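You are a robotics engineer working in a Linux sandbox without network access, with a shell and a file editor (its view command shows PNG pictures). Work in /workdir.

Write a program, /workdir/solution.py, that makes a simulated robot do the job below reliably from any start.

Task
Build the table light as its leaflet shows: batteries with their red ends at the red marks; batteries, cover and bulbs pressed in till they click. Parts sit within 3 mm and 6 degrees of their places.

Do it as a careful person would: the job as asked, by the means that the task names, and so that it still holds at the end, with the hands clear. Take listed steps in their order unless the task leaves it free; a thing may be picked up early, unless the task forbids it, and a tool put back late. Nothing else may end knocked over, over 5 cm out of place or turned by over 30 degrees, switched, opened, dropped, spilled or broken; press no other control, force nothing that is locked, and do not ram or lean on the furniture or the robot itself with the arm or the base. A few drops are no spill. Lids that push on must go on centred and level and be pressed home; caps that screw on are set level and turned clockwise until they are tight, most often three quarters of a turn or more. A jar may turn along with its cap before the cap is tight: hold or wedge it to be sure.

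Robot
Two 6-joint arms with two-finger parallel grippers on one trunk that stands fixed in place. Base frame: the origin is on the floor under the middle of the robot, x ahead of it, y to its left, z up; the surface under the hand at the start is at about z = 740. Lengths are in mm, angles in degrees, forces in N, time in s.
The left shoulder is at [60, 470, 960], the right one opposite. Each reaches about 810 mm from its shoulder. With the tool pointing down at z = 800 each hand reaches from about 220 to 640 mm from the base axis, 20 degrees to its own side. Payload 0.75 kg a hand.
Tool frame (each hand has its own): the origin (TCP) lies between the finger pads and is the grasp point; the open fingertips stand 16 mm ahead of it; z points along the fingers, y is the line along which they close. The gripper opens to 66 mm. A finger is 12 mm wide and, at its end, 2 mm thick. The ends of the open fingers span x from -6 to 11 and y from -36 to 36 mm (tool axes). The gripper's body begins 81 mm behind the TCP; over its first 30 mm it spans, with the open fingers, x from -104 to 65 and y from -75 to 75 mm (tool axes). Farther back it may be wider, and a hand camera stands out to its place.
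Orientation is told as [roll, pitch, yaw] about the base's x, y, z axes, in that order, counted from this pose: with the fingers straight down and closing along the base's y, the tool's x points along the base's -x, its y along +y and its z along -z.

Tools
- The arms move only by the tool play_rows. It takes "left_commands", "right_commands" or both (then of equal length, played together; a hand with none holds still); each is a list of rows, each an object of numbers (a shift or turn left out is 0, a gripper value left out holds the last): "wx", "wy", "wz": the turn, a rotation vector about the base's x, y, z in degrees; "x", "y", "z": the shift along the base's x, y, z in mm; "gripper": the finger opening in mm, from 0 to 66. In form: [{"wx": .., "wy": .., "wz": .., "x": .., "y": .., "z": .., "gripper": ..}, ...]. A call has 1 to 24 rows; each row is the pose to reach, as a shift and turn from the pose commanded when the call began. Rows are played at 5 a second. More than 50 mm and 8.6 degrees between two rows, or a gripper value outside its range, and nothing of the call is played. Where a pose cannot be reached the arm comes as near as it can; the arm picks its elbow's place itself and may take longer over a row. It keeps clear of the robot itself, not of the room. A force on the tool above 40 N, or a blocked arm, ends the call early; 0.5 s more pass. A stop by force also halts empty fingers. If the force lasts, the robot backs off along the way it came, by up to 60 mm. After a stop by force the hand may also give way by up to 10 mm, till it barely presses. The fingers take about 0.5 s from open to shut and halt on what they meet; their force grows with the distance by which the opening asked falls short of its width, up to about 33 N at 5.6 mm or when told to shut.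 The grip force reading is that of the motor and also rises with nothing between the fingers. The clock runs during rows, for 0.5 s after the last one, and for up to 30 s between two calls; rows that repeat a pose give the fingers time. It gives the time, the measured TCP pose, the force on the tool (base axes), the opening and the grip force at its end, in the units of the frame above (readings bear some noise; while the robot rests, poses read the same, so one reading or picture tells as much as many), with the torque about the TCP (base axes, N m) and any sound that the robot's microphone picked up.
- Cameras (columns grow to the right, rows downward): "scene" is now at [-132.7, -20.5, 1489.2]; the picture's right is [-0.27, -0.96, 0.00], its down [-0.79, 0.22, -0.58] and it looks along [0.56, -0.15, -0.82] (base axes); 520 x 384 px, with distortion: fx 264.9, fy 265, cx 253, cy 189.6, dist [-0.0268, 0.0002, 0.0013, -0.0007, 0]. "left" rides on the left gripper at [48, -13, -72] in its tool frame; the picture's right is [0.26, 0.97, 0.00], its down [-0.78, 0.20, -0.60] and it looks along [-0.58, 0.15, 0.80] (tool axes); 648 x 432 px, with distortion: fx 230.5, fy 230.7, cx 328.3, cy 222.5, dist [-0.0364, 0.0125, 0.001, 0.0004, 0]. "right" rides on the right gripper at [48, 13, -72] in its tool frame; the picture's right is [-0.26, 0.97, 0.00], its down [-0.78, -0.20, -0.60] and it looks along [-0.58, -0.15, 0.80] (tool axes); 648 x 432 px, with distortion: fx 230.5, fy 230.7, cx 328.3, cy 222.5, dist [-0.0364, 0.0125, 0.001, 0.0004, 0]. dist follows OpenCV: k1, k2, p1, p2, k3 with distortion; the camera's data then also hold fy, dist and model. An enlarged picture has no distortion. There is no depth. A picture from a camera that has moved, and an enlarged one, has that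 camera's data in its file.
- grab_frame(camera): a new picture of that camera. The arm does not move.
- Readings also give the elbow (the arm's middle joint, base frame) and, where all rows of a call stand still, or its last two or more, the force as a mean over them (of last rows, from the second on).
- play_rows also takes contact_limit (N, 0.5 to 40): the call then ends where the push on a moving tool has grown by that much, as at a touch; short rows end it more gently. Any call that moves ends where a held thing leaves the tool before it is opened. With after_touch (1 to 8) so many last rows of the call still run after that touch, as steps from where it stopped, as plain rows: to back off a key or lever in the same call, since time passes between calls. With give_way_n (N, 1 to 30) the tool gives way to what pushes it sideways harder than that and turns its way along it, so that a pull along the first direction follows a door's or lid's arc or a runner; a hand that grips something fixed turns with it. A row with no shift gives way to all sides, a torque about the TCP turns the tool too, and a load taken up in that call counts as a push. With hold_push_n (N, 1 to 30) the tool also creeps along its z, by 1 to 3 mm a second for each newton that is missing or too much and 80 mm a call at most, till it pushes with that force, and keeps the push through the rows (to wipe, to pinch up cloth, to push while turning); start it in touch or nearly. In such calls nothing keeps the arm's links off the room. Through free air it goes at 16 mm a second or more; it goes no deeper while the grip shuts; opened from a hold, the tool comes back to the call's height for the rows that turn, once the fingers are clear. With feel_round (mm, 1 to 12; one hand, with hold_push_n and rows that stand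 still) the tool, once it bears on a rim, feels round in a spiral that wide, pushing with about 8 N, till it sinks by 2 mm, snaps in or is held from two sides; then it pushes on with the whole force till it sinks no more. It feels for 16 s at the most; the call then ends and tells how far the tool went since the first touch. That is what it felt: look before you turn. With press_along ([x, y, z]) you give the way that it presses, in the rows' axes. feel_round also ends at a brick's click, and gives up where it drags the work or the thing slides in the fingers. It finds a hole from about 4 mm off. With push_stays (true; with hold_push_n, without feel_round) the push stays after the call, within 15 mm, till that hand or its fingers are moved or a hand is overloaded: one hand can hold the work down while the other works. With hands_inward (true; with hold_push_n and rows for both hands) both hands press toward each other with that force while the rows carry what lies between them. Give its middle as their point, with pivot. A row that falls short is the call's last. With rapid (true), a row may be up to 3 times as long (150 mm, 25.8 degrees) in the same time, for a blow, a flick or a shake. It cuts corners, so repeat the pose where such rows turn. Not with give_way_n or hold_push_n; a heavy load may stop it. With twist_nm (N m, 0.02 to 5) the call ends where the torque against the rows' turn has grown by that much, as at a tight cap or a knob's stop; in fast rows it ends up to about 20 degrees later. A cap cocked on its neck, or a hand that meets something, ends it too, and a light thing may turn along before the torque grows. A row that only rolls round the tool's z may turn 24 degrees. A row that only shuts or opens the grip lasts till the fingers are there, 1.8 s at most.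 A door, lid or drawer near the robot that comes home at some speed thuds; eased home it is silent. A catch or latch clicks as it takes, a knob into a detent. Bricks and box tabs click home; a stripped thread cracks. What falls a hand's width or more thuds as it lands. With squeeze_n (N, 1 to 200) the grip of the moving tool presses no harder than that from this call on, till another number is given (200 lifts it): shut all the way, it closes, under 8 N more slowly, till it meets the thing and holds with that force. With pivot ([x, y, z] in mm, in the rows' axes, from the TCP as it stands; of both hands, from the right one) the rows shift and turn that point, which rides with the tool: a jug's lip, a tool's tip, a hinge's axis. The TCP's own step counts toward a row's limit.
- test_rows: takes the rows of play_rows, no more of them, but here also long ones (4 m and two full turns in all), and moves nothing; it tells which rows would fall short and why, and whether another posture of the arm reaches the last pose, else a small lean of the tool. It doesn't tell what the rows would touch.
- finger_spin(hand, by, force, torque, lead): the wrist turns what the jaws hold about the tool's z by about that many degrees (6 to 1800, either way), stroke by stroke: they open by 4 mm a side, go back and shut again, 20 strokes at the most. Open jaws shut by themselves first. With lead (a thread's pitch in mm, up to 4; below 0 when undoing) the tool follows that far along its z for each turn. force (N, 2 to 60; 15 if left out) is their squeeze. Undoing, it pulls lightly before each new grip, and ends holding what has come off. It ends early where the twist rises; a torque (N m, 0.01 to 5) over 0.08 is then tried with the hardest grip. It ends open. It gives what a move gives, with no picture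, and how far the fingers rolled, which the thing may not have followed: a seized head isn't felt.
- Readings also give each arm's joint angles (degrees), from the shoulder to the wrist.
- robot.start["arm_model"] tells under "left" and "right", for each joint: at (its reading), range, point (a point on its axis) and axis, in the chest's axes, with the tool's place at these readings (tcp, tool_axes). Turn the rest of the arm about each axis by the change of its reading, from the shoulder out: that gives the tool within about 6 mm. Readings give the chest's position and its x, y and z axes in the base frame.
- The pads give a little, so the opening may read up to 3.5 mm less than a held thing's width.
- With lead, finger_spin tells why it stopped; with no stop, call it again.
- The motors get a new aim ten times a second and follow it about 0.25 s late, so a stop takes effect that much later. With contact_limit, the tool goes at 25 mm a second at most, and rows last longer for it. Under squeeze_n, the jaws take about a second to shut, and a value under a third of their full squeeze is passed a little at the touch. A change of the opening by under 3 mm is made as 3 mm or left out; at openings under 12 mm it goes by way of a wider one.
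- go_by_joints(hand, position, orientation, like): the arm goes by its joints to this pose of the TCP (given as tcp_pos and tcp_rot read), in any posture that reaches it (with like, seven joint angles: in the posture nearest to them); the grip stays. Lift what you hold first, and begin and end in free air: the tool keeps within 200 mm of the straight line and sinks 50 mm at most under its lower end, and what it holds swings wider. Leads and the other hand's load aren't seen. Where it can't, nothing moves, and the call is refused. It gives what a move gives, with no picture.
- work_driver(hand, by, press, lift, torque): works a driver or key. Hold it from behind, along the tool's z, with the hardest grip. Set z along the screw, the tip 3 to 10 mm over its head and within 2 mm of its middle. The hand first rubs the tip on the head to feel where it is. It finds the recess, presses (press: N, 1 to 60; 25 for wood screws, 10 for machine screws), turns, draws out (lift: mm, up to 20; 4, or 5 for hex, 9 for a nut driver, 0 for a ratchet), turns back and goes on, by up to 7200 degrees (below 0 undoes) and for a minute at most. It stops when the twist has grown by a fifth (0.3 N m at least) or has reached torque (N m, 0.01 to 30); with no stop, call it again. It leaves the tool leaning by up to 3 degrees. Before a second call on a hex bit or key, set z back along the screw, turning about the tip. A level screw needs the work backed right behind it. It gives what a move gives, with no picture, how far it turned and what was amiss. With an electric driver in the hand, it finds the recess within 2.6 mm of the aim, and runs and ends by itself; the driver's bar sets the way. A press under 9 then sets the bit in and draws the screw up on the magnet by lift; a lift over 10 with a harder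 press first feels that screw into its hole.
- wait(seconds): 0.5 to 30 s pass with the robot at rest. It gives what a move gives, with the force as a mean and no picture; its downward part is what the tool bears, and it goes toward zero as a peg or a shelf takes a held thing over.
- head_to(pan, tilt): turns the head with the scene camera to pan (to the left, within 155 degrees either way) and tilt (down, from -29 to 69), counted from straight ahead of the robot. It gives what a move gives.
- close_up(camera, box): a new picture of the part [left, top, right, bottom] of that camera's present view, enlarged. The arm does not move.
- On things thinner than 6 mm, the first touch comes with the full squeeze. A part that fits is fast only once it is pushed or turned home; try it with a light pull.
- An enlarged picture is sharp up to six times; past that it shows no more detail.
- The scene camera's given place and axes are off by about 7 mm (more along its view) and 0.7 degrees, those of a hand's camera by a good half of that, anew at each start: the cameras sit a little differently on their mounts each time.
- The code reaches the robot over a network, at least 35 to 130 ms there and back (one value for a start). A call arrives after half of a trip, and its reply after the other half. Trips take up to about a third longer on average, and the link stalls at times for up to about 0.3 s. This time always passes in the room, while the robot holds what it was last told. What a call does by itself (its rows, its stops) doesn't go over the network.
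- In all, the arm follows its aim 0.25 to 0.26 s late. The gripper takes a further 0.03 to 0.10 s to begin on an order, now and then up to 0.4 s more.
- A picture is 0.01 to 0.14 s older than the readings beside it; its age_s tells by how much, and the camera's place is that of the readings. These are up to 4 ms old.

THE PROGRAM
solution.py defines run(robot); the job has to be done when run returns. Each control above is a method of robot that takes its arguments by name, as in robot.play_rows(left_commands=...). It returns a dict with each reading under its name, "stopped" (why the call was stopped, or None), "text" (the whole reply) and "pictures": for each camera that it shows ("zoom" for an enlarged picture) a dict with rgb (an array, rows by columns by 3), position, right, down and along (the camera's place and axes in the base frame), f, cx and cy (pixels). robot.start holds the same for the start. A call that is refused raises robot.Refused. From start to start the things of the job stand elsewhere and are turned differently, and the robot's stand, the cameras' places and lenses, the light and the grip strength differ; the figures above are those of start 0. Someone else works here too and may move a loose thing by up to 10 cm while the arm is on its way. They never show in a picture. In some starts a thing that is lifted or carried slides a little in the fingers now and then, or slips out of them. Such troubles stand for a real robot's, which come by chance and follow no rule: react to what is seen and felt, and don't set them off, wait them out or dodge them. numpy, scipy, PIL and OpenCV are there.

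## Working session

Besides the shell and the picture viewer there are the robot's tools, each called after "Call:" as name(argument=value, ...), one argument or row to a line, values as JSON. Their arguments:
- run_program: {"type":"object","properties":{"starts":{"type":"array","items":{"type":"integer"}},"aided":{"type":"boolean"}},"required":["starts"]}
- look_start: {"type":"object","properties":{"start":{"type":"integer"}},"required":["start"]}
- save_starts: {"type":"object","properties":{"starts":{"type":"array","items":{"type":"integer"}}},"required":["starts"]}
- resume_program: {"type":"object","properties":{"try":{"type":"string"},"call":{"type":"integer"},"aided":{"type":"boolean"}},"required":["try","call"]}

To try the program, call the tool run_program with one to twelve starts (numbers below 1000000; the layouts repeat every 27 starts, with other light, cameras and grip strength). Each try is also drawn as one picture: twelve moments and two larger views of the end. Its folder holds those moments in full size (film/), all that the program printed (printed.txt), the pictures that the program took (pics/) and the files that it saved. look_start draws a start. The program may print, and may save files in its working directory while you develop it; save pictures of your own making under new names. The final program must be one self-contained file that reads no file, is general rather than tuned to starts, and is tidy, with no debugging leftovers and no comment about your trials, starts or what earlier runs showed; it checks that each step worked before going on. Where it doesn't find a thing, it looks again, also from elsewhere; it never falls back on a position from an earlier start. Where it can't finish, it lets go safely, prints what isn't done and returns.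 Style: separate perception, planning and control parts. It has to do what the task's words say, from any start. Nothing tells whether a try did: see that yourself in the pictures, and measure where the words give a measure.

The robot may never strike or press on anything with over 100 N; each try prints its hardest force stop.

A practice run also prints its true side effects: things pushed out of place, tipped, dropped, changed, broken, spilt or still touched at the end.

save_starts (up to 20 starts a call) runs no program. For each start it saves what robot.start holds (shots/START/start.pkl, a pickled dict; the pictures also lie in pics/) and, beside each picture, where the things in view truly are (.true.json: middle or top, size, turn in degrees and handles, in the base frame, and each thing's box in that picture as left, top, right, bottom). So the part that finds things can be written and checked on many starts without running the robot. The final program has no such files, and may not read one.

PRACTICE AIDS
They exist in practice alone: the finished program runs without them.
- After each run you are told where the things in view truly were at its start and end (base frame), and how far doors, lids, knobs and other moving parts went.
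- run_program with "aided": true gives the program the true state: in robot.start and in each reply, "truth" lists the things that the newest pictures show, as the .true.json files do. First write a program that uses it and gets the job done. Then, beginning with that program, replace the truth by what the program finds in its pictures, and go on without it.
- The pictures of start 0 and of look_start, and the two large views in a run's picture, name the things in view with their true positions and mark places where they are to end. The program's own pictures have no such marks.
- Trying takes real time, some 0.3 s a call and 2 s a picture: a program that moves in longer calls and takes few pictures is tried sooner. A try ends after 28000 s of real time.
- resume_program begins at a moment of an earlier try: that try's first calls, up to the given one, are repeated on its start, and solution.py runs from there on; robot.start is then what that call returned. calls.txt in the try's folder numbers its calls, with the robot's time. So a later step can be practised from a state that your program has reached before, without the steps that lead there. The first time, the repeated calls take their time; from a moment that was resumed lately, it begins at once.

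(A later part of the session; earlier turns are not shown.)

Call:
run_program(
  starts=[27,29,31,40,41,43,44,45,22,23,24,26],
  aided=true,
)

```text
start 27: the program ran to its end; ended at 1335 s after 992 calls; force stops 0; side effects: none; picture: runs/030_start27/film.png
truly, at the start (base frame, mm): table light base middle [515.0, -184.0, 761.0], turned 163.0 degrees; short stem middle [573.0, 138.0, 778.0], turned -135.0 degrees; red shade middle [573.0, -448.0, 768.0], turned 146.0 degrees; medium stem middle [536.0, 241.0, 780.0], turned -28.0 degrees; yellow shade middle [269.0, -344.0, 764.0], turned -172.0 degrees; tall stem middle [299.0, 175.0, 798.0], turned -161.0 degrees; green shade middle [580.0, -513.0, 768.0], turned 27.0 degrees; medium stem middle [443.0, 136.0, 788.0], turned -179.0 degrees; purple shade middle [565.0, -354.0, 768.0], turned 156.0 degrees; short stem middle [637.0, -15.0, 770.0], turned 16.0 degrees; blue shade middle [496.0, -558.0, 768.0], turned 27.0 degrees; push-in bulb middle [383.0, -26.0, 747.0], turned 74.0 degrees; push-in bulb middle [519.0, 188.0, 755.0], turned -89.0 degrees; push-in bulb middle [277.0, 107.0, 751.0], turned -163.0 degrees; battery middle [639.0, 197.0, 752.0], turned -31.0 degrees; battery middle [611.0, 43.0, 755.0], turned -22.0 degrees
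truly, at the end (base frame, mm): table light base middle [402.0, -111.0, 761.0], turned 174.0 degrees; red shade middle [499.0, -149.0, 817.0], turned 48.0 degrees; yellow shade middle [449.0, -144.0, 837.0], turned 5.0 degrees; green shade middle [399.0, -140.0, 857.0], turned 6.0 degrees; purple shade middle [349.0, -135.0, 837.0], turned 105.0 degrees; blue shade middle [299.0, -129.0, 817.0], turned -72.0 degrees; push-in bulb middle [399.0, -140.0, 864.0], turned 79.0 degrees; battery cover middle [404.0, -84.0, 781.0], turned -6.0 degrees; red tiffin tin middle [329.0, 402.0, 763.0], turned -90.0 degrees
battery: not found where it was
bulb: no click here, so it is tried elsewhere
bulb: no click here, so it is tried elsewhere
the left arm stopped: left hand out of reach, approached as far as the arm can
the fingers met something on the way down
bulb: no click here, so it is tried elsewhere
the fingers met something on the way down
The light is built.

start 29: the program ran to its end; ended at 1189 s after 883 calls; force stops 0; side effects: none; picture: runs/030_start29/film.png
truly, at the start (base frame, mm): table light base middle [496.0, 20.0, 761.0], turned -147.0 degrees; short stem middle [472.0, 450.0, 770.0], turned -6.0 degrees; red shade middle [553.0, -248.0, 768.0], turned -17.0 degrees; medium stem middle [439.0, 371.0, 788.0], turned 84.0 degrees; yellow shade middle [264.0, -335.0, 766.0], turned 139.0 degrees; tall stem middle [295.0, 401.0, 798.0], turned 172.0 degrees; green shade middle [538.0, -323.0, 768.0], turned -81.0 degrees; medium stem middle [570.0, 329.0, 788.0], turned 110.0 degrees; purple shade middle [408.0, -367.0, 768.0], turned -172.0 degrees; short stem middle [533.0, 196.0, 778.0], turned 139.0 degrees; blue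 shade middle [301.0, -231.0, 768.0], turned 43.0 degrees; push-in bulb middle [271.0, 242.0, 747.0], turned -177.0 degrees; push-in bulb middle [253.0, 292.0, 747.0], turned -146.0 degrees; push-in bulb middle [300.0, 322.0, 755.0], turned 116.0 degrees; push-in bulb middle [418.0, 174.0, 747.0], turned 168.0 degrees; battery middle [596.0, 411.0, 755.0], turned -134.0 degrees
truly, at the end (base frame, mm): table light base middle [439.0, 24.0, 761.0], turned -146.0 degrees; short stem middle [373.0, -56.0, 782.0], turned 44.0 degrees; red shade middle [538.0, 57.0, 817.0], turned -33.0 degrees; medium stem middle [414.0, -28.0, 792.0], turned -6.0 degrees; yellow shade middle [496.0, 28.0, 837.0], turned -4.0 degrees; tall stem middle [455.0, 0.0, 802.0], turned 82.0 degrees; green shade middle [456.0, 0.0, 857.0], turned -150.0 degrees; medium stem middle [496.0, 28.0, 792.0], turned 81.0 degrees; purple shade middle [414.0, -27.0, 837.0], turned -42.0 degrees; short stem middle [538.0, 57.0, 782.0], turned -130.0 degrees; blue shade middle [373.0, -57.0, 817.0], turned 160.0 degrees; push-in bulb middle [496.0, 28.0, 844.0], turned 98.0 degrees; push-in bulb middle [455.0, 0.0, 864.0], turned -155.0 degrees; push-in bulb middle [414.0, -28.0, 844.0], turned 152.0 degrees; push-in bulb middle [373.0, -56.0, 824.0], turned 124.0 degrees; battery middle [448.0, 62.0, 781.0], turned -146.0 degrees
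the left arm stopped: stopped in row 7 (left hand): the held thing left the tool; the commanded pose is now the measured one
bulb: no click here, so it is tried elsewhere
bulb: no click here, so it is tried elsewhere
stem: not found where it was
the fingers met something on the way down
The light is built.

start 31: the program ran to its end; ended at 1953 s after 1443 calls; force stops 0; side effects: light bulb1 on the floor; picture: runs/030_start31/film.png
truly, at the start (base frame, mm): table light base middle [543.0, -33.0, 761.0], turned 94.0 degrees; short stem middle [303.0, 257.0, 779.0], turned 86.0 degrees; red shade middle [400.0, -403.0, 768.0], turned -147.0 degrees; medium stem middle [223.0, 309.0, 780.0], turned 89.0 degrees; yellow shade middle [519.0, -313.0, 768.0], turned -25.0 degrees; tall stem middle [420.0, 159.0, 798.0], turned 88.0 degrees; green shade middle [335.0, -424.0, 768.0], turned -60.0 degrees; medium stem middle [250.0, 195.0, 788.0], turned -122.0 degrees; purple shade middle [223.0, -244.0, 765.0], turned -175.0 degrees; short stem middle [222.0, 137.0, 770.0], turned -90.0 degrees; blue shade middle [351.0, -287.0, 768.0], turned -140.0 degrees; push-in bulb middle [518.0, 146.0, 755.0], turned -99.0 degrees; push-in bulb middle [425.0, 335.0, 755.0], turned 136.0 degrees; push-in bulb middle [560.0, 153.0, 755.0], turned 46.0 degrees; push-in bulb middle [484.0, 245.0, 755.0], turned -85.0 degrees; push-in bulb middle [399.0, 212.0, 755.0], turned 101.0 degrees
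truly, at the end (base frame, mm): table light base middle [340.0, -33.0, 761.0], turned 84.0 degrees; short stem middle [301.0, -129.0, 782.0], turned 156.0 degrees; red shade middle [400.0, -403.0, 768.0], turned -147.0 degrees; medium stem middle [307.0, -80.0, 792.0], turned 149.0 degrees; yellow shade middle [519.0, -313.0, 768.0], turned -25.0 degrees; tall stem middle [311.0, -30.0, 802.0], turned 128.0 degrees; green shade middle [335.0, -424.0, 768.0], turned -60.0 degrees; medium stem middle [317.0, 19.0, 792.0], turned -72.0 degrees; purple shade middle [223.0, -244.0, 765.0], turned -174.0 degrees; short stem middle [322.0, 69.0, 782.0], turned 79.0 degrees; blue shade middle [351.0, -287.0, 768.0], turned -140.0 degrees; push-in bulb middle [322.0, 69.0, 824.0], turned 14.0 degrees; push-in bulb middle [299.0, -372.0, 7.0], turned 37.0 degrees; push-in bulb middle [311.0, -30.0, 864.0], turned 40.0 degrees; push-in bulb middle [307.0, -80.0, 844.0], turned -160.0 degrees; push-in bulb middle [301.0, -129.0, 824.0], turned -163.0 degrees
bulb: no click here, so it is tried elsewhere
the fingers met something on the way down
bulb: no click here, so it is tried elsewhere
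bulb: no click here, so it is tried elsewhere
the grip missed
bulb: not found where it was
bulb: no click here, so it is tried elsewhere
bulb: no click here, so it is tried elsewhere
no way is found to bring a bulb to its place
no way is found to bring a bulb to its place
no way is found to bring a bulb to its place
no way is found to bring a bulb to its place
Stopped: too many attempts
Not done: bulb, red shade, yellow shade, green shade, purple shade, blue shade

start 40: the program ran to its end; ended at 1198 s after 776 calls; force stops 0; side effects: none; picture: runs/030_start40/film.png
truly, at the start (base frame, mm): table light base middle [517.0, 48.0, 761.0], turned 145.0 degrees; short stem middle [273.0, 345.0, 770.0], turned -69.0 degrees; red shade middle [268.0, -354.0, 764.0], turned 140.0 degrees; medium stem middle [441.0, 376.0, 788.0], turned 168.0 degrees; yellow shade middle [304.0, -279.0, 768.0], turned -119.0 degrees; tall stem middle [342.0, 383.0, 799.0], turned 90.0 degrees; green shade middle [375.0, -236.0, 768.0], turned 140.0 degrees; medium stem middle [394.0, 166.0, 757.0], turned 178.0 degrees; purple shade middle [572.0, -240.0, 768.0], turned 19.0 degrees; short stem middle [465.0, 444.0, 770.0], turned -135.0 degrees; blue shade middle [569.0, -318.0, 768.0], turned -92.0 degrees; push-in bulb middle [610.0, 204.0, 755.0], turned -166.0 degrees; push-in bulb middle [579.0, 409.0, 755.0], turned -75.0 degrees; push-in bulb middle [289.0, 407.0, 755.0], turned -139.0 degrees; push-in bulb middle [582.0, 253.0, 755.0], turned -76.0 degrees; push-in bulb middle [621.0, 415.0, 755.0], turned 174.0 degrees
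truly, at the end (base frame, mm): table light base middle [490.0, 17.0, 761.0], turned -155.0 degrees; short stem middle [411.0, -50.0, 782.0], turned 159.0 degrees; red shade middle [268.0, -354.0, 764.0], turned 140.0 degrees; medium stem middle [456.0, -30.0, 792.0], turned 56.0 degrees; yellow shade middle [304.0, -279.0, 768.0], turned -119.0 degrees; tall stem middle [502.0, -8.0, 802.0], turned -163.0 degrees; green shade middle [375.0, -236.0, 768.0], turned 140.0 degrees; medium stem middle [165.0, 145.0, 53.0], turned -43.0 degrees; purple shade middle [572.0, -240.0, 768.0], turned 19.0 degrees; short stem middle [592.0, 33.0, 782.0], turned 141.0 degrees; blue shade middle [569.0, -318.0, 768.0], turned -92.0 degrees; push-in bulb middle [600.0, 165.0, 755.0], turned -168.0 degrees; push-in bulb middle [573.0, 378.0, 755.0], turned 135.0 degrees; push-in bulb middle [288.0, 383.0, 755.0], turned -144.0 degrees; push-in bulb middle [579.0, 229.0, 755.0], turned 69.0 degrees; push-in bulb middle [622.0, 376.0, 755.0], turned 53.0 degrees
the grip missed
battery: not found where it was
the fingers met something on the way down
stem: not found where it was
stem: not found where it was
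stem: not found where it was
base: not found where it was
stem: it slipped out of the fingers
no way is found to bring a stem to its place
no way is found to bring a stem to its place
no way is found to bring a stem to its place
too many troubles

start 41: the program ran to its end; ended at 1202 s after 842 calls; force stops 0; side effects: none; picture: runs/030_start41/film.png
truly, at the start (base frame, mm): table light base middle [389.0, -66.0, 761.0], turned -17.0 degrees; short stem middle [429.0, 293.0, 767.0], turned 120.0 degrees; red shade middle [396.0, -473.0, 768.0], turned -132.0 degrees; medium stem middle [424.0, 103.0, 788.0], turned 5.0 degrees; yellow shade middle [547.0, -348.0, 768.0], turned -31.0 degrees; tall stem middle [491.0, 348.0, 790.0], turned -86.0 degrees; green shade middle [225.0, -419.0, 766.0], turned 120.0 degrees; medium stem middle [222.0, 251.0, 780.0], turned 106.0 degrees; purple shade middle [559.0, -244.0, 768.0], turned 29.0 degrees; short stem middle [287.0, 84.0, 778.0], turned 98.0 degrees; blue shade middle [369.0, -308.0, 768.0], turned -75.0 degrees; push-in bulb middle [504.0, 287.0, 755.0], turned 88.0 degrees; push-in bulb middle [513.0, 201.0, 755.0], turned 37.0 degrees; push-in bulb middle [492.0, 169.0, 755.0], turned 120.0 degrees; push-in bulb middle [204.0, 202.0, 747.0], turned 91.0 degrees; push-in bulb middle [223.0, 105.0, 747.0], turned -104.0 degrees
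truly, at the end (base frame, mm): table light base middle [390.0, -64.0, 761.0], turned -16.0 degrees; short stem middle [301.0, -10.0, 782.0], turned -13.0 degrees; red shade middle [301.0, -10.0, 817.0], turned 98.0 degrees; medium stem middle [350.0, -23.0, 792.0], turned -35.0 degrees; yellow shade middle [349.0, -24.0, 837.0], turned -31.0 degrees; green shade middle [397.0, -37.0, 857.0], turned -79.0 degrees; medium stem middle [445.0, -51.0, 792.0], turned -105.0 degrees; purple shade middle [446.0, -51.0, 837.0], turned -3.0 degrees; short stem middle [493.0, -65.0, 782.0], turned 69.0 degrees; blue shade middle [493.0, -65.0, 817.0], turned 145.0 degrees; push-in bulb middle [350.0, -23.0, 844.0], turned -4.0 degrees; push-in bulb middle [397.0, -37.0, 864.0], turned -173.0 degrees; push-in bulb middle [445.0, -51.0, 844.0], turned 80.0 degrees; push-in bulb middle [301.0, -10.0, 824.0], turned -2.0 degrees; battery middle [355.0, -82.0, 781.0], turned -16.0 degrees; battery middle [410.0, -97.0, 780.0], turned -15.0 degrees
cover: no click here, so it is tried elsewhere
the left arm stopped: stopped in row 6 (left hand): the held thing left the tool; the commanded pose is now the measured one
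bulb: no click here, so it is tried elsewhere
The light is built.

start 43: the program ran to its end; ended at 1148 s after 827 calls; force stops 0; side effects: none; picture: runs/030_start43/film.png
truly, at the start (base frame, mm): table light base middle [410.0, -115.0, 761.0], turned -46.0 degrees; short stem middle [226.0, 162.0, 770.0], turned -63.0 degrees; red shade middle [429.0, -480.0, 768.0], turned -47.0 degrees; medium stem middle [423.0, 272.0, 788.0], turned 101.0 degrees; yellow shade middle [441.0, -296.0, 768.0], turned -115.0 degrees; tall stem middle [468.0, 161.0, 798.0], turned 45.0 degrees; green shade middle [260.0, -481.0, 768.0], turned -71.0 degrees; medium stem middle [244.0, 50.0, 788.0], turned 75.0 degrees; purple shade middle [231.0, -391.0, 764.0], turned -40.0 degrees; short stem middle [355.0, 124.0, 779.0], turned 90.0 degrees; blue shade middle [358.0, -502.0, 768.0], turned 147.0 degrees; push-in bulb middle [544.0, 191.0, 755.0], turned 39.0 degrees; push-in bulb middle [405.0, 62.0, 755.0], turned -9.0 degrees; push-in bulb middle [564.0, 150.0, 755.0], turned 21.0 degrees; push-in bulb middle [504.0, 78.0, 755.0], turned 35.0 degrees; push-in bulb middle [588.0, 42.0, 747.0], turned -66.0 degrees
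truly, at the end (base frame, mm): table light base middle [365.0, -68.0, 761.0], turned -16.0 degrees; red shade middle [278.0, -13.0, 817.0], turned -156.0 degrees; medium stem middle [325.0, -27.0, 792.0], turned -139.0 degrees; yellow shade middle [325.0, -28.0, 837.0], turned 94.0 degrees; tall stem middle [373.0, -41.0, 802.0], turned -15.0 degrees; green shade middle [373.0, -42.0, 857.0], turned 149.0 degrees; purple shade middle [420.0, -55.0, 837.0], turned -79.0 degrees; short stem middle [277.0, -13.0, 782.0], turned -50.0 degrees; blue shade middle [469.0, -69.0, 817.0], turned 27.0 degrees; push-in bulb middle [325.0, -27.0, 844.0], turned 173.0 degrees; push-in bulb middle [373.0, -41.0, 864.0], turned -173.0 degrees; push-in bulb middle [421.0, -55.0, 844.0], turned 92.0 degrees; push-in bulb middle [277.0, -13.0, 824.0], turned -164.0 degrees; battery middle [385.0, -102.0, 780.0], turned -15.0 degrees; battery cover middle [358.0, -94.0, 781.0], turned 164.0 degrees; red tiffin tin middle [279.0, 452.0, 763.0], turned -90.0 degrees
bulb: no click here, so it is tried elsewhere
The light is built.

start 44: the program ran to its end; ended at 1729 s after 1143 calls; force stops 0; side effects: light stem0 on the floor; light bulb1 on the floor; picture: runs/030_start44/film.png
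truly, at the start (base frame, mm): table light base middle [459.0, -67.0, 761.0], turned 171.0 degrees; short stem middle [257.0, 312.0, 778.0], turned 40.0 degrees; red shade middle [264.0, -300.0, 768.0], turned 120.0 degrees; medium stem middle [225.0, 243.0, 780.0], turned 110.0 degrees; yellow shade middle [545.0, -361.0, 768.0], turned -104.0 degrees; tall stem middle [391.0, 193.0, 798.0], turned -80.0 degrees; green shade middle [224.0, -384.0, 765.0], turned 15.0 degrees; medium stem middle [482.0, 195.0, 788.0], turned -10.0 degrees; purple shade middle [338.0, -487.0, 766.0], turned 133.0 degrees; short stem middle [396.0, 109.0, 778.0], turned 112.0 degrees; blue shade middle [340.0, -228.0, 768.0], turned -100.0 degrees; push-in bulb middle [451.0, 330.0, 755.0], turned 108.0 degrees; push-in bulb middle [244.0, 109.0, 755.0], turned 175.0 degrees; push-in bulb middle [600.0, 273.0, 747.0], turned 32.0 degrees; push-in bulb middle [545.0, 136.0, 755.0], turned 87.0 degrees; push-in bulb middle [579.0, 76.0, 747.0], turned -73.0 degrees
truly, at the end (base frame, mm): table light base middle [395.0, 6.0, 761.0], turned 167.0 degrees; short stem middle [158.0, -60.0, 60.0], turned 28.0 degrees; red shade middle [264.0, -300.0, 768.0], turned 120.0 degrees; medium stem middle [437.0, -33.0, 792.0], turned -115.0 degrees; yellow shade middle [545.0, -361.0, 768.0], turned -104.0 degrees; tall stem middle [389.0, -22.0, 802.0], turned -14.0 degrees; green shade middle [224.0, -384.0, 765.0], turned 15.0 degrees; medium stem middle [340.0, -11.0, 792.0], turned 104.0 degrees; purple shade middle [338.0, -487.0, 766.0], turned 133.0 degrees; short stem middle [487.0, -44.0, 782.0], turned 28.0 degrees; blue shade middle [340.0, -228.0, 768.0], turned -100.0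 degrees; push-in bulb middle [487.0, -44.0, 824.0], turned 78.0 degrees; push-in bulb middle [52.0, 532.0, 7.0], turned 105.0 degrees; push-in bulb middle [389.0, -22.0, 864.0], turned -68.0 degrees; push-in bulb middle [437.0, -33.0, 844.0], turned 79.0 degrees; push-in bulb middle [579.0, 76.0, 747.0], turned -73.0 degrees
stem: it does not go in
bulb: no click here, so it is tried elsewhere
bulb: no click here, so it is tried elsewhere
bulb: no click here, so it is tried elsewhere
bulb: no click here, so it is tried elsewhere
bulb: no click here, so it is tried elsewhere
stem: not found where it was
A stem has left its place.
bulb: it slipped out of the fingers
no way is found to bring a stem to its place
no way is found to bring a stem to its place
no way is found to bring a stem to its place
Stopped: too many attempts
Not done: stem, bulb, bulb, red shade, yellow shade, green shade, purple shade, blue shade

start 45: the program ran to its end; ended at 1080 s after 787 calls; force stops 0; side effects: none; picture: runs/030_start45/film.png
truly, at the start (base frame, mm): table light base middle [530.0, -52.0, 761.0], turned 12.0 degrees; short stem middle [321.0, 144.0, 770.0], turned 147.0 degrees; red shade middle [340.0, -244.0, 768.0], turned -157.0 degrees; medium stem middle [633.0, 235.0, 788.0], turned -137.0 degrees; yellow shade middle [416.0, -215.0, 768.0], turned 31.0 degrees; tall stem middle [493.0, 206.0, 798.0], turned -122.0 degrees; green shade middle [482.0, -229.0, 768.0], turned -30.0 degrees; medium stem middle [429.0, 121.0, 780.0], turned 19.0 degrees; purple shade middle [473.0, -405.0, 768.0], turned 111.0 degrees; short stem middle [605.0, 414.0, 754.0], turned 170.0 degrees; blue shade middle [475.0, -321.0, 768.0], turned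 -154.0 degrees; push-in bulb middle [582.0, 306.0, 755.0], turned 155.0 degrees; push-in bulb middle [600.0, 155.0, 755.0], turned -144.0 degrees; push-in bulb middle [514.0, 116.0, 747.0], turned -80.0 degrees; push-in bulb middle [495.0, 352.0, 755.0], turned 168.0 degrees; battery middle [653.0, 348.0, 755.0], turned -82.0 degrees
truly, at the end (base frame, mm): table light base middle [400.0, -24.0, 761.0], turned 82.0 degrees; red shade middle [358.0, -118.0, 817.0], turned 133.0 degrees; medium stem middle [379.0, 30.0, 792.0], turned 153.0 degrees; yellow shade middle [366.0, -69.0, 837.0], turned -39.0 degrees; tall stem middle [372.0, -20.0, 802.0], turned -110.0 degrees; green shade middle [373.0, -19.0, 857.0], turned -70.0 degrees; medium stem middle [365.0, -69.0, 792.0], turned -90.0 degrees; purple shade middle [379.0, 30.0, 837.0], turned 81.0 degrees; blue shade middle [387.0, 79.0, 817.0], turned 166.0 degrees; push-in bulb middle [387.0, 79.0, 824.0], turned 53.0 degrees; battery cover middle [427.0, -28.0, 781.0], turned -98.0 degrees; red tiffin tin middle [379.0, 552.0, 763.0], turned -90.0 degrees
battery: out of reach where it is
bulb: no click here, so it is tried elsewhere
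The light is built.

start 22: the program ran to its end; ended at 895 s after 527 calls; force stops 0; side effects: none; picture: runs/030_start22/film.png
truly, at the start (base frame, mm): table light base middle [492.0, -82.0, 761.0], turned 87.0 degrees; short stem middle [542.0, 237.0, 778.0], turned -31.0 degrees; red shade middle [529.0, -300.0, 768.0], turned -36.0 degrees; medium stem middle [512.0, 67.0, 774.0], turned -31.0 degrees; yellow shade middle [665.0, -367.0, 768.0], turned -73.0 degrees; tall stem middle [440.0, 282.0, 799.0], turned 90.0 degrees; green shade middle [602.0, -262.0, 768.0], turned 112.0 degrees; medium stem middle [440.0, 138.0, 789.0], turned 90.0 degrees; purple shade middle [583.0, -386.0, 768.0], turned -139.0 degrees; short stem middle [377.0, 182.0, 770.0], turned -157.0 degrees; blue shade middle [490.0, -424.0, 768.0], turned -73.0 degrees; push-in bulb middle [656.0, 194.0, 755.0], turned -131.0 degrees; push-in bulb middle [371.0, 229.0, 747.0], turned -164.0 degrees; push-in bulb middle [420.0, 383.0, 747.0], turned -104.0 degrees; push-in bulb middle [394.0, 75.0, 747.0], turned -46.0 degrees; battery middle [688.0, 374.0, 747.0], turned 158.0 degrees
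truly, at the end (base frame, mm): table light base middle [460.0, -80.0, 761.0], turned 100.0 degrees; short stem middle [542.0, 237.0, 778.0], turned -31.0 degrees; red shade middle [529.0, -300.0, 768.0], turned -36.0 degrees; medium stem middle [486.0, 77.0, 757.0], turned -69.0 degrees; yellow shade middle [665.0, -367.0, 768.0], turned -73.0 degrees; tall stem middle [440.0, 282.0, 799.0], turned 90.0 degrees; green shade middle [447.0, -257.0, 768.0], turned -158.0 degrees; medium stem middle [440.0, 138.0, 789.0], turned 90.0 degrees; purple shade middle [583.0, -386.0, 768.0], turned -139.0 degrees; short stem middle [377.0, 182.0, 770.0], turned -157.0 degrees; blue shade middle [490.0, -424.0, 768.0], turned -73.0 degrees; push-in bulb middle [656.0, 194.0, 755.0], turned -131.0 degrees; push-in bulb middle [371.0, 229.0, 747.0], turned -164.0 degrees; push-in bulb middle [420.0, 383.0, 747.0], turned -104.0 degrees; push-in bulb middle [394.0, 75.0, 747.0], turned -46.0 degrees; battery middle [482.0, -47.0, 780.0], turned 100.0 degrees
no way is found to bring a cover to its place
no way is found to bring a cover to its place
no way is found to bring a cover to its place
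no way is found to bring a cover to its place
Stopped: too many attempts
Not done: cover, stem, stem, stem, stem, stem, bulb, bulb, bulb, bulb, bulb, red shade, yellow shade, green shade, purple shade, blue shade

start 23: the program ran to its end; ended at 1264 s after 894 calls; force stops 0; side effects: none; picture: runs/030_start23/film.png
truly, at the start (base frame, mm): table light base middle [466.0, -57.0, 761.0], turned -9.0 degrees; short stem middle [506.0, 304.0, 778.0], turned -93.0 degrees; red shade middle [655.0, -290.0, 768.0], turned 100.0 degrees; medium stem middle [455.0, 246.0, 789.0], turned 90.0 degrees; yellow shade middle [551.0, -409.0, 768.0], turned -68.0 degrees; tall stem middle [342.0, 313.0, 798.0], turned -127.0 degrees; green shade middle [621.0, -401.0, 768.0], turned -31.0 degrees; medium stem middle [620.0, 91.0, 788.0], turned 95.0 degrees; purple shade middle [396.0, -328.0, 768.0], turned 32.0 degrees; short stem middle [673.0, 303.0, 778.0], turned 20.0 degrees; blue shade middle [327.0, -398.0, 764.0], turned 159.0 degrees; push-in bulb middle [478.0, 90.0, 755.0], turned 177.0 degrees; push-in bulb middle [502.0, 250.0, 755.0], turned -134.0 degrees; push-in bulb middle [560.0, 220.0, 755.0], turned -162.0 degrees; push-in bulb middle [423.0, 69.0, 747.0], turned -102.0 degrees; push-in bulb middle [575.0, 277.0, 755.0], turned -153.0 degrees
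truly, at the end (base frame, mm): table light base middle [448.0, -35.0, 761.0], turned -12.0 degrees; short stem middle [355.0, 12.0, 782.0], turned -40.0 degrees; red shade middle [655.0, -290.0, 768.0], turned 100.0 degrees; medium stem middle [405.0, 2.0, 792.0], turned -160.0 degrees; yellow shade middle [551.0, -409.0, 768.0], turned -68.0 degrees; tall stem middle [454.0, -8.0, 802.0], turned -15.0 degrees; green shade middle [621.0, -401.0, 768.0], turned -31.0 degrees; medium stem middle [503.0, -18.0, 792.0], turned 68.0 degrees; purple shade middle [396.0, -328.0, 768.0], turned 32.0 degrees; short stem middle [552.0, -28.0, 782.0], turned -51.0 degrees; blue shade middle [327.0, -398.0, 764.0], turned 159.0 degrees; push-in bulb middle [477.0, 83.0, 755.0], turned -179.0 degrees; push-in bulb middle [433.0, 39.0, 747.0], turned -89.0 degrees; push-in bulb middle [559.0, 214.0, 755.0], turned -138.0 degrees; push-in bulb middle [503.0, -18.0, 844.0], turned 18.0 degrees; push-in bulb middle [552.0, -28.0, 824.0], turned 95.0 degrees
stem: not found where it was
bulb: no click here, so it is tried elsewhere
bulb: no click here, so it is tried elsewhere
bulb: no click here, so it is tried elsewhere
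bulb: no click here, so it is tried elsewhere
the grip missed
the fingers met something on the way down
the fingers met something on the way down
the fingers met something on the way down
the fingers met something on the way down
the grip missed
bulb: not found where it was
the fingers met something on the way down
bulb: it does not go in
bulb: no click here, so it is tried elsewhere
the fingers met something on the way down
too many troubles

start 24: the program ran to its end; ended at 1619 s after 1247 calls; force stops 0; side effects: none; picture: runs/030_start24/film.png
truly, at the start (base frame, mm): table light base middle [599.0, -105.0, 761.0], turned -92.0 degrees; short stem middle [468.0, 24.0, 770.0], turned -70.0 degrees; red shade middle [453.0, -433.0, 768.0], turned -178.0 degrees; medium stem middle [504.0, 218.0, 788.0], turned 19.0 degrees; yellow shade middle [650.0, -282.0, 768.0], turned 122.0 degrees; tall stem middle [346.0, 224.0, 798.0], turned 15.0 degrees; green shade middle [383.0, -312.0, 768.0], turned -11.0 degrees; medium stem middle [652.0, 275.0, 788.0], turned 74.0 degrees; purple shade middle [497.0, -497.0, 768.0], turned 122.0 degrees; short stem middle [546.0, 294.0, 758.0], turned 163.0 degrees; blue shade middle [414.0, -489.0, 768.0], turned 109.0 degrees; push-in bulb middle [427.0, -2.0, 747.0], turned 106.0 degrees; push-in bulb middle [354.0, 96.0, 755.0], turned 62.0 degrees; push-in bulb middle [561.0, 111.0, 755.0], turned -42.0 degrees; push-in bulb middle [661.0, 192.0, 755.0], turned -49.0 degrees; push-in bulb middle [341.0, 169.0, 755.0], turned -169.0 degrees
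truly, at the end (base frame, mm): table light base middle [480.0, -84.0, 761.0], turned 11.0 degrees; short stem middle [574.0, -38.0, 782.0], turned -106.0 degrees; red shade middle [377.0, -74.0, 817.0], turned -70.0 degrees; medium stem middle [524.0, -48.0, 792.0], turned 91.0 degrees; yellow shade middle [426.0, -65.0, 837.0], turned 121.0 degrees; tall stem middle [475.0, -57.0, 802.0], turned -64.0 degrees; green shade middle [476.0, -57.0, 857.0], turned 97.0 degrees; medium stem middle [426.0, -66.0, 792.0], turned 53.0 degrees; purple shade middle [524.0, -48.0, 837.0], turned -106.0 degrees; short stem middle [377.0, -75.0, 782.0], turned 104.0 degrees; blue shade middle [574.0, -38.0, 817.0], turned -71.0 degrees; push-in bulb middle [377.0, -75.0, 824.0], turned -149.0 degrees; push-in bulb middle [524.0, -48.0, 844.0], turned -143.0 degrees; push-in bulb middle [475.0, -57.0, 864.0], turned -175.0 degrees; push-in bulb middle [426.0, -66.0, 844.0], turned -120.0 degrees; push-in bulb middle [574.0, -38.0, 824.0], turned 129.0 degrees
the fingers met something on the way down
the fingers met something on the way down
the fingers met something on the way down
bulb: no click here, so it is tried elsewhere
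bulb: no click here, so it is tried elsewhere
bulb: no click here, so it is tried elsewhere
bulb: no click here, so it is tried elsewhere
the fingers met something on the way down
blue shade: not found where it was
no way is found to bring a blue shade to its place
The light is built.

start 26: the program ran to its end; ended at 1005 s after 791 calls; force stops 0; side effects: none; picture: runs/030_start26/film.png
truly, at the start (base frame, mm): table light base middle [465.0, 10.0, 761.0], turned -24.0 degrees; short stem middle [286.0, 198.0, 778.0], turned -57.0 degrees; red shade middle [634.0, -162.0, 768.0], turned -172.0 degrees; medium stem middle [639.0, 329.0, 780.0], turned -178.0 degrees; yellow shade middle [430.0, -376.0, 765.0], turned 176.0 degrees; tall stem middle [275.0, 387.0, 790.0], turned 156.0 degrees; green shade middle [488.0, -272.0, 768.0], turned -11.0 degrees; medium stem middle [633.0, 180.0, 780.0], turned -58.0 degrees; purple shade middle [551.0, -137.0, 768.0], turned -35.0 degrees; short stem middle [618.0, 409.0, 778.0], turned 46.0 degrees; blue shade middle [306.0, -126.0, 765.0], turned 99.0 degrees; push-in bulb middle [600.0, 229.0, 755.0], turned 137.0 degrees; push-in bulb middle [495.0, 126.0, 747.0], turned -114.0 degrees; push-in bulb middle [438.0, 432.0, 755.0], turned -161.0 degrees; push-in bulb middle [448.0, 213.0, 755.0], turned 159.0 degrees; battery middle [537.0, 322.0, 755.0], turned 13.0 degrees
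truly, at the end (base frame, mm): table light base middle [462.0, 9.0, 761.0], turned -24.0 degrees; short stem middle [382.0, 75.0, 782.0], turned -18.0 degrees; red shade middle [382.0, 74.0, 817.0], turned 180.0 degrees; medium stem middle [519.0, 14.0, 792.0], turned 172.0 degrees; yellow shade middle [427.0, 55.0, 837.0], turned -82.0 degrees; tall stem middle [473.0, 34.0, 802.0], turned -106.0 degrees; green shade middle [473.0, 34.0, 857.0], turned 71.0 degrees; medium stem middle [428.0, 55.0, 792.0], turned -56.0 degrees; purple shade middle [519.0, 13.0, 837.0], turned -45.0 degrees; short stem middle [564.0, -7.0, 782.0], turned 22.0 degrees; blue shade middle [564.0, -7.0, 817.0], turned 10.0 degrees; push-in bulb middle [564.0, -7.0, 824.0], turned 91.0 degrees; push-in bulb middle [519.0, 14.0, 844.0], turned -127.0 degrees; push-in bulb middle [473.0, 34.0, 864.0], turned 72.0 degrees; push-in bulb middle [428.0, 55.0, 844.0], turned -174.0 degrees; battery middle [425.0, -4.0, 780.0], turned -23.0 degrees
the left arm stopped: stopped in row 5 (left hand): the held thing left the tool; the commanded pose is now the measured one
stem: it cannot be put there as it sits in the fingers
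stem: it slipped out of the fingers
bulb: no click here, so it is tried elsewhere
The light is built.
```

```bash
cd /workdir
cat > tools/lg.sh <<'E'
#!/bin/bash
# lg.sh RUN_START from to [extra excluded tags]
grep -vE " (${4:-held|guide|close|tour|fingers|loose}) " /workdir/runs/${1/_/_start}/log.txt | awk -v a=$2 -v b=$3 '$1>=a && $1<=b' | sed -E 's/ q=\[.*//; s/ click=0//' | cut -c1-${C:-150}
E
chmod +x tools/lg.sh; grep -nE "TROUBLE|MOVE|heard" runs/030_start44/log.txt | cut -d: -f2- | cut -c1-130 | awk '$1>380'
```

```text
500 c427 608s TROUBLE why=stem: it does not go in
546 c459 652s MOVE part=stem at=[290 141 799] arm=right cost=0.18 to=[385 -31 752] seat=True
586 c498 698s MOVE part=bulb at=[544 138 756] arm=left cost=1.27 to=[385 -30 844] seat=True
621 c524 742s TROUBLE why=bulb: no click here, so it is tried elsewhere
638 c536 757s heard what=snap
640 c539 761s MOVE part=bulb at=[450 333 756] arm=left cost=1.46 to=[386 -32 844] seat=True
675 c565 800s TROUBLE why=bulb: no click here, so it is tried elsewhere
698 c581 818s TROUBLE why=bulb: no click here, so it is tried elsewhere
717 c596 843s heard what=snap
719 c599 847s MOVE part=bulb at=[599 276 748] arm=left cost=1.71 to=[385 -31 844] seat=True
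749 c623 886s heard what=snap
751 c626 890s MOVE part=bulb at=[243 112 755] arm=left cost=5.41 to=[311 268 773] seat=False
771 c646 925s MOVE part=bulb at=[324 283 774] arm=left cost=1.05 to=[336 -24 824] seat=True
806 c672 962s TROUBLE why=bulb: no click here, so it is tried elsewhere
873 c727 1032s heard what=snap
874 c727 1032s TROUBLE why=bulb: no click here, so it is tried elsewhere
879 c730 1040s TROUBLE why=stem: not found where it was
889 c747 1057s heard what=pop
890 c748 1059s heard what=thud
901 c756 1071s TROUBLE why=bulb: it slipped out of the fingers
909 c781 1091s heard what=thud, thud, thud, thud
1057 c896 1291s TROUBLE why=UPSET no way is found to bring a stem to its place
1202 c1019 1505s TROUBLE why=UPSET no way is found to bring a stem to its place
1349 c1142 1719s TROUBLE why=UPSET no way is found to bring a stem to its place
```

```bash
cd /workdir; tools/lg.sh 030_44 771 905 'close|tour|fingers'
```

```text
771 c646 925s MOVE part=bulb at=[324 283 774] arm=left cost=1.05 to=[336 -24 824] seat=True
774 c648 930s loose share=0.97 n=124 like=0.71
775 c648 930s inspect d=[-7.8 6.2 -0.1 -0.2 -0.3 3.8] over=0.70 grip=[0.0 -55 0.0] w=15.00 open=27.00 cost=1.28
781 c654 938s grip miss=[-0.3 0.2 -0.5 -0.2 0.6 0.2] width=13.60 f=[-2.5 0.9 2.5] ff=26.80
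783 c656 940s held share=0.94 n=62 d=[0.3 -0.1 -0.4 0.3 0.2 -0.1] w=13.60
786 c658 945s held share=0.92 n=62 d=[-0.0 0.1 0.2 -0.2 0.1 0.1] w=13.60
787 c658 945s guide share=0.73 n=126 d=[0.4 0.3 1.5 0.1 -0.1 0.0]
789 c660 946s held share=0.92 n=61 d=[0.0 0.0 0.0 0.2 -0.5 -0.1] w=13.60
790 c660 946s guide share=0.83 n=139 d=[-0.3 -0.2 1.4 0.1 -0.1 0.0]
796 c664 951s lined miss=[0.5 0.0 10.5 0.4 -0.1 0.3] f=[0.6 -0.3 0.3]
798 c666 954s enter N=3.00 miss=[-0.1 0.2 2.3 0.2 -0.1 0.6] f=[-0.2 1.7 1.8]
799 c667 955s press N=5.44 miss=[0.4 -1.1 2.1 0.1 -0.3 0.1] f=[-0.9 3.0 7.2] w=13.60
800 c668 956s press N=12.24 miss=[0.2 -1.2 1.9 0.1 -0.5 0.1] f=[-2.0 2.2 16.2] w=13.60
801 c669 958s press N=17.95 miss=[-0.5 -1.2 1.6 0.1 -0.5 0.2] f=[-1.3 4.9 21] w=13.60
803 c671 959s held share=0.83 n=58 d=[1.3 -0.0 1.0 -0.1 3.0 0.1] w=13.60
804 c671 959s guide share=0.85 n=128 d=[0.3 -1.1 1.7 0.6 0.5 -0.0]
805 c671 959s seated off=[-1.5 -0.5 0.1 -0.4 1.8 0.0] home=True f=[-1.1 3.2 0.7] slid=0.00
806 c672 962s TROUBLE why=bulb: no click here, so it is tried elsewhere
809 c675 970s held share=1.00 n=62 d=[-1.2 -0.1 -1.1 -0.1 -2.5 0.1] w=13.60
810 c675 970s guide share=0.86 n=111 d=[-0.6 -1.6 1.4 -0.4 -0.1 -0.0]
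812 c677 972s held share=0.95 n=64 d=[0.2 -0.1 -0.5 0.1 0.5 -0.0] w=13.60
813 c677 972s guide share=0.85 n=135 d=[-0.2 0.1 1.4 -0.4 0.0 -0.0]
824 c686 981s lined miss=[0.0 0.5 12.1 0.8 -0.0 -0.4] f=[-0.2 0.1 -2.8]
826 c688 984s enter N=3.00 miss=[2.4 -3.1 8.8 -0.4 -0.4 -0.5] f=[-1.6 2.7 7.1]
827 c689 985s enter N=7.00 miss=[2.8 -3.5 8.3 -0.5 -0.1 -0.6] f=[-2.1 1.3 11.5]
828 c690 989s enter N=5.00 miss=[3.3 -3.9 8.4 -0.6 -0.2 -0.7] f=[0.7 0.7 8.9]
830 c692 991s held share=0.97 n=62 d=[0.0 -0.1 -0.3 -0.3 -1.3 0.2] w=13.60
831 c692 991s guide share=0.88 n=147 d=[-0.2 0.9 1.3 -0.3 -0.1 0.0]
832 c692 991s seated off=[2.6 -5.1 9.4 -2.2 -0.1 -0.0] home=False f=[0.2 -0.9 -0.8] slid=0.00
834 c694 992s held share=1.00 n=62 d=[-0.1 0.0 0.3 0.0 0.3 -0.0] w=13.60
835 c694 992s guide share=0.89 n=80 d=[-0.1 0.2 1.3 -0.4 -0.2 -0.0]
837 c696 994s held share=1.00 n=62 d=[0.1 -0.0 -0.3 0.0 -0.2 -0.0] w=13.60
838 c696 994s guide share=0.85 n=142 d=[-0.3 -0.4 1.3 -0.4 -0.1 0.0]
841 c697 996s lined miss=[0.2 0.1 22.3 -1.0 -0.4 0.1] f=[-2.0 3.8 11.9]
843 c699 998s enter N=3.00 miss=[-1.3 -0.8 4.2 -0.9 -0.2 -0.2] f=[-0.4 -0.6 8.3]
844 c700 1000s press N=5.38 miss=[-2.0 -2.5 2.4 -1.1 -0.1 -0.2] f=[1.5 -3.5 14.5] w=13.60
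845 c701 1001s press N=12.11 miss=[-2.5 -1.8 -0.2 -0.9 -0.4 -0.5] f=[-0.3 -1.8 17.5] w=13.90
846 c702 1002s press N=17.75 miss=[-0.3 1.2 -3.8 -0.3 -0.1 -0.2] f=[-0.1 1.4 24.3] w=13.60
848 c704 1004s held share=0.94 n=47 d=[0.1 -0.2 -2.0 0.3 4.1 -0.2] w=13.60
849 c704 1004s guide share=0.86 n=125 d=[-0.2 0.8 1.8 -0.3 -0.6 0.0]
850 c704 1004s seated off=[-0.2 4.4 0.6 4.0 0.5 0.0] home=True f=[-0.2 -0.4 0.1] slid=3.77
852 c707 1007s loose share=0.96 n=108 like=0.87
853 c707 1007s topfrom d=[0.1 -1.5 -0.2]
861 c715 1017s top N=8.00 off=[0.7 -0.9 6.2 -0.0 -0.1 -0.0] f=[-0.5 -1.1 5.9] w=0.00
862 c716 1018s top N=20.00 off=[0.1 -0.5 5.8 0.0 -0.0 -0.2] f=[-1.3 0.7 17.1] w=0.00
863 c717 1020s top N=29.00 off=[0.1 -0.7 5.7 -0.0 -0.2 -0.3] f=[-2.5 0.3 24.8] w=0.00
869 c725 1030s grip miss=[0.4 -0.4 -0.7 -1.3 -0.9 0.1] width=13.60 f=[0.4 0.5 3.0] ff=26.90
871 c726 1030s held share=0.90 n=51 d=[-0.0 -0.0 -0.2 0.9 -0.6 -0.6] w=13.60
872 c726 1030s guide share=0.80 n=125 d=[0.1 -0.5 1.5 0.2 -0.1 -0.0]
873 c727 1032s heard what=snap
874 c727 1032s TROUBLE why=bulb: no click here, so it is tried elsewhere
877 c730 1040s held share=0.46 n=63 d=[-0.0 0.1 -1.2 0.3 -3.5 -0.2] w=13.60
878 c730 1040s guide share=0.46 n=39 d=[-1.7 1.4 -0.5 -0.4 -0.7 0.0]
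879 c730 1040s TROUBLE why=stem: not found where it was
880 c741 1046s base share=0.75 place=[394.8 8.5 167.2]
881 c741 1046s check name=stem share=0.12 n=142
884 c743 1052s held share=0.54 n=63 d=[-0.7 0.1 0.3 -1.1 -5.1 0.6] w=13.60
885 c743 1052s guide share=0.64 n=88 d=[0.2 -2.9 -1.2 -0.2 0.4 -0.0]
887 c745 1053s held share=0.50 n=72 d=[2.6 -0.1 0.6 0.3 2.1 -0.2] w=13.60
888 c745 1053s guide share=0.50 n=82 d=[-4.2 -3.8 -1.6 0.5 -0.0 0.0]
889 c747 1057s heard what=pop
890 c748 1059s heard what=thud
896 c751 1062s lined miss=[-0.3 -0.2 10.6 4.2 3.6 -1.4] f=[0.2 0.4 -3.7]
898 c753 1064s enter N=3.00 miss=[-0.4 0.8 11.0 4.2 3.8 -0.9] f=[0.9 -0.8 -0.5]
899 c754 1066s enter N=7.00 miss=[-0.9 1.4 10.3 4.3 3.8 -0.7] f=[0.0 1.3 1.0]
900 c755 1070s enter N=5.00 miss=[-3.3 0.4 10.0 4.3 4.0 -1.1] f=[0.3 1.4 -0.5]
901 c756 1071s TROUBLE why=bulb: it slipped out of the fingers
902 c767 1075s base share=0.81 place=[394.4 8.4 167.2]
903 c767 1075s checkfree name=bulb share=0.48 n=110
```

```bash
cd /workdir; cat > tools/bulbs.py <<'E'
import re,glob,sys
for d in sorted(glob.glob(f'/workdir/runs/{sys.argv[1]}_start*')):
    o=[];cur=None
    for l in open(d+'/log.txt'):
        t=l.split()[3]
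        if t=='MOVE': cur=l.split('part=')[1].split()[0]; o.append('\n  ') if cur==sys.argv[2] else None
        if cur!=sys.argv[2]: continue
        g=lambda k:[float(x) for x in re.search(k+r'=\[(.*?)\]',l).group(1).split()]
        if t=='grip': o.append(f"g{float(l.split('ff=')[1]):.0f}")
        if t=='lined': f0=g(' f')[2]; o.append('L'+(f"!{g('miss')[2]:.0f}" if g('miss')[2]>14 else ''))
        if t=='press': o.append(f"{g('miss')[2]:.1f}/{g(' f')[2]:.0f}")
        if t=='top': o.append(f"T{g('off')[2]:.0f}/{g(' f')[2]:.0f}"+('w0' if float(l.split('w=')[1])<5 else ''))
        if t=='seated': o.append(f"S{g('off')[2]:.1f}")
        if t=='heard': o.append('*'+l.split('=')[1].strip()[:1])
        if t=='TROUBLE': o.append('MIS|' if 'no click' in l else '['+l.split('why=')[1].strip()[:18]+']')
    print(d.split('_')[-1],re.sub(r'(\n  \s*)+','\n  ',' '.join(o)))
E
python3 tools/bulbs.py 030 bulb | cut -c1-260
```

```text
start22 
start23 
  g33 L 0.9/8 0.9/17 0.8/25 S0.7 MIS| L 0.5/8 0.4/18 0.1/23 S0.5 MIS| L 1.6/8 1.3/18 *s 0.3/24 
  g33 L 0.9/8 0.6/18 0.5/24 S0.6 MIS| L 2.5/3 1.6/12 1.3/20 S2.1 T-7/1w0 g33 MIS| L!22 1.0/14 0.5/23 -2.1/28 S0.7 T-12/2w0 g26 [the grip missed] 
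  g0 [the fingers met so] 
  g0 [the fingers met so] 
  g2 [the fingers met so] 
  g0 [the fingers met so] 
  g9 [the grip missed] 
  [bulb: not found wh] 
  g0 [the fingers met so] 
  g33 L S10.9 L S14.1 L S10.4 L 2.8/12 2.6/19 2.4/26 S2.2 T-0/10 T-1/22 T-1/31 g33 L S10.6 L S10.4 [bulb: it does not ] 
  g33 L 0.9/8 0.6/17 0.5/24 S0.9 T-4/2w0 T-30/5w0 g32 MIS| L 2.5/5 2.0/14 *s 1.1/21 
  g0
start24 
  g32 L 0.6/8 0.7/16 0.7/24 S0.6 MIS| L 0.6/7 0.4/17 0.4/23 S0.7 MIS| L 2.2/9 2.0/17 *s 1.0/25 
  g32 L 0.4/8 0.2/16 0.1/23 S0.5 MIS| L 0.7/6 0.4/16 0.3/22 S0.5 MIS| L 2.0/9 1.7/18 *s 1.0/23 
  g32 L 4.3/4 3.1/13 *s 2.2/18 
  g9 
  g33 L 2.1/10 1.8/18 *s 1.1/26 
  g0 [the fingers met so] 
  g10 
  g32 L 2.3/4 1.5/14 *s 0.5/20Traceback (most recent call last):
  File "/workdir/tools/bulbs.py", line 5, in <module>
    t=l.split()[3]
      ~~~~~~~~~^^^
IndexError: list index out of range
```

```bash
cd /workdir; sed -i 's/t=l.split()\[3\]/t=(l.split()+4*[""])[3]/' tools/bulbs.py; python3 tools/bulbs.py 030 bulb | cut -c1-230 | tail -n +23
```

```text
  g32 L 2.3/4 1.5/14 *s 0.5/20
start26 
  g31 L 2.1/9 1.7/17 *s -0.9/23 
  g31 L 2.2/10 *s 1.1/19 
  g31 L 0.5/9 0.5/18 -1.5/24 S0.3 MIS| L 1.5/11 1.1/17 *s -0.1/21 
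  g31 L 1.8/9 1.3/17 *s 0.2/21 
  g11 
  g31 L S8.5 L 2.3/10 2.0/18 *s 1.2/23
start27 
  g33 L 0.7/9 0.5/19 -0.4/25 S0.7 MIS| L 1.4/3 1.0/9 0.3/18 S1.5 T5/5w0 T5/15w0 T4/26w0 g33 MIS| L S9.1 [the left arm stopp] L 0.9/8 S0.9 
  g33 L 3.3/10 *s 1.7/18 
  g0 [the fingers met so] 
  g33 
  g33 L 0.9/8 0.6/17 0.4/25 S0.6 MIS| L 2.3/12 *s 1.3/20 
  g0 [the fingers met so] 
  g10 
  g34 L 1.3/8 *s 0.3/20 
  g10 
  g33 L 2.0/9 1.8/18 *s 0.7/23 
  g33 L 2.6/10 *s 1.2/20
start29 
  g30 L S8.3 L S8.2 L 0.7/8 0.7/17 -0.6/21 S0.5 MIS| L 0.7/8 0.2/17 0.1/21 S0.5 MIS| L 1.7/8 1.5/16 *s 0.6/21 
  g30 L 2.0/9 1.8/18 *s -0.4/22 
  g30 [stem: not found wh] L 4.1/13 4.0/20 *s -1.0/22 
  g30 L 2.2/8 *s 1.0/16 
  g0 [the fingers met so] 
  g30 L 4.6/9 4.4/17 *s 2.9/21
start31 
  g26 L 0.9/5 0.5/12 -0.2/18 S1.0 T-13/1w0 g26 MIS| L!14 2.7/6 2.3/14 *s 1.3/19 
  g0 [the fingers met so] 
  g26 L 3.0/11 3.0/19 0.9/22 S2.1 T0/10 T0/23 T0/32 g26 L 2.4/10 2.0/16 0.9/22 S1.6 T-13/2w0 g25 MIS| L 2.3/9 2.2/17 1.7/20 S2.2 T0/12 T0/24 T0/33 g26 L 2.5/9 2.5/16 1.4/20 S1.8 T0/13 T0/24 T0/34 g26 L S10.5 L 3.5/8 2.9/16 2.0/20 
  g26 L 3.6/10 3.4/18 3.1/21 S3.2 T-1/11 T-1/25 T-1/34 *t g20 [the grip missed] 
  [bulb: not found wh] 
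  g10 
  g26 L 1.1/4 0.8/10 0.2/16 S0.7 MIS| L 1.0/7 0.9/13 0.8/18 S1.1 T1/11 T1/25 T1/33 g26 MIS| L 0.9/7 S0.8 
  g26 
  g26 L 1.8/8 1.2/15 *s 0.0/21 
  g26 L 2.8/8 *s 1.5/14 [UPSET no way is fo] [UPSET no way is fo] [UPSET no way is fo] [UPSET no way is fo]
start40 
start41 
  g33 L 2.2/8 1.9/18 *s 0.3/24 
  g33 L 0.5/11 0.2/18 -2.3/25 S0.6 T-0/11 T-0/26 T-0/34 g33 MIS| L S9.7 L 2.4/11 1.9/19 *s 0.0/24 
  g33 L 2.2/8 *s 0.9/16 
  g33 L 1.4/10 *s 0.4/18 
  g9 
  g33 L 2.1/10 2.1/17 *s 0.7/23
start43 
  g33 L S8.8 L 1.9/9 1.5/18 *s 0.4/26 
  g33 L 1.0/7 0.6/16 0.5/24 S0.6 MIS| L 1.8/11 1.3/17 *s 0.2/25 
  g33 L 2.2/9 1.4/17 *s 0.4/24 
  g33 L S8.7 L 2.0/10 *s 0.7/19 
  g10 
  g34 L 1.8/11 *s 0.7/16
start44 
  g27 L 1.3/7 1.0/14 0.4/20 S0.7 MIS| L 2.0/10 2.0/17 *s -0.5/22 
  g27 L 1.0/6 0.8/14 0.7/21 S0.5 MIS| L 0.8/8 0.7/14 0.5/21 S0.4 MIS| L 2.1/5 1.7/12 *s 0.3/17 
  g27 L 1.8/9 1.5/16 *s -0.6/20 
  g10 
  g27 L 2.1/7 1.9/16 1.6/21 S0.1 MIS| L S9.4 L!22 2.4/14 -0.2/18 -3.8/24 S0.6 T6/6w0 T6/17w0 T6/25w0 g27 *s MIS| [stem: not found wh] *p *t L [bulb: it slipped o] *t [UPSET no way is fo] [UPSET no way is fo] [UPSET no way is fo]
start45 
  g33 L 1.9/10 1.6/20 *s 0.7/25 
  g33 L 1.0/10 0.9/17 0.8/25 S0.5 MIS| L!15 2.2/7 *s 1.0/15 
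  g33 L 2.7/10 *s 1.6/18 
  g33 L 1.9/10 *s 0.7/19 
  g33 L 2.1/10 1.8/20 *s 0.7/25
```

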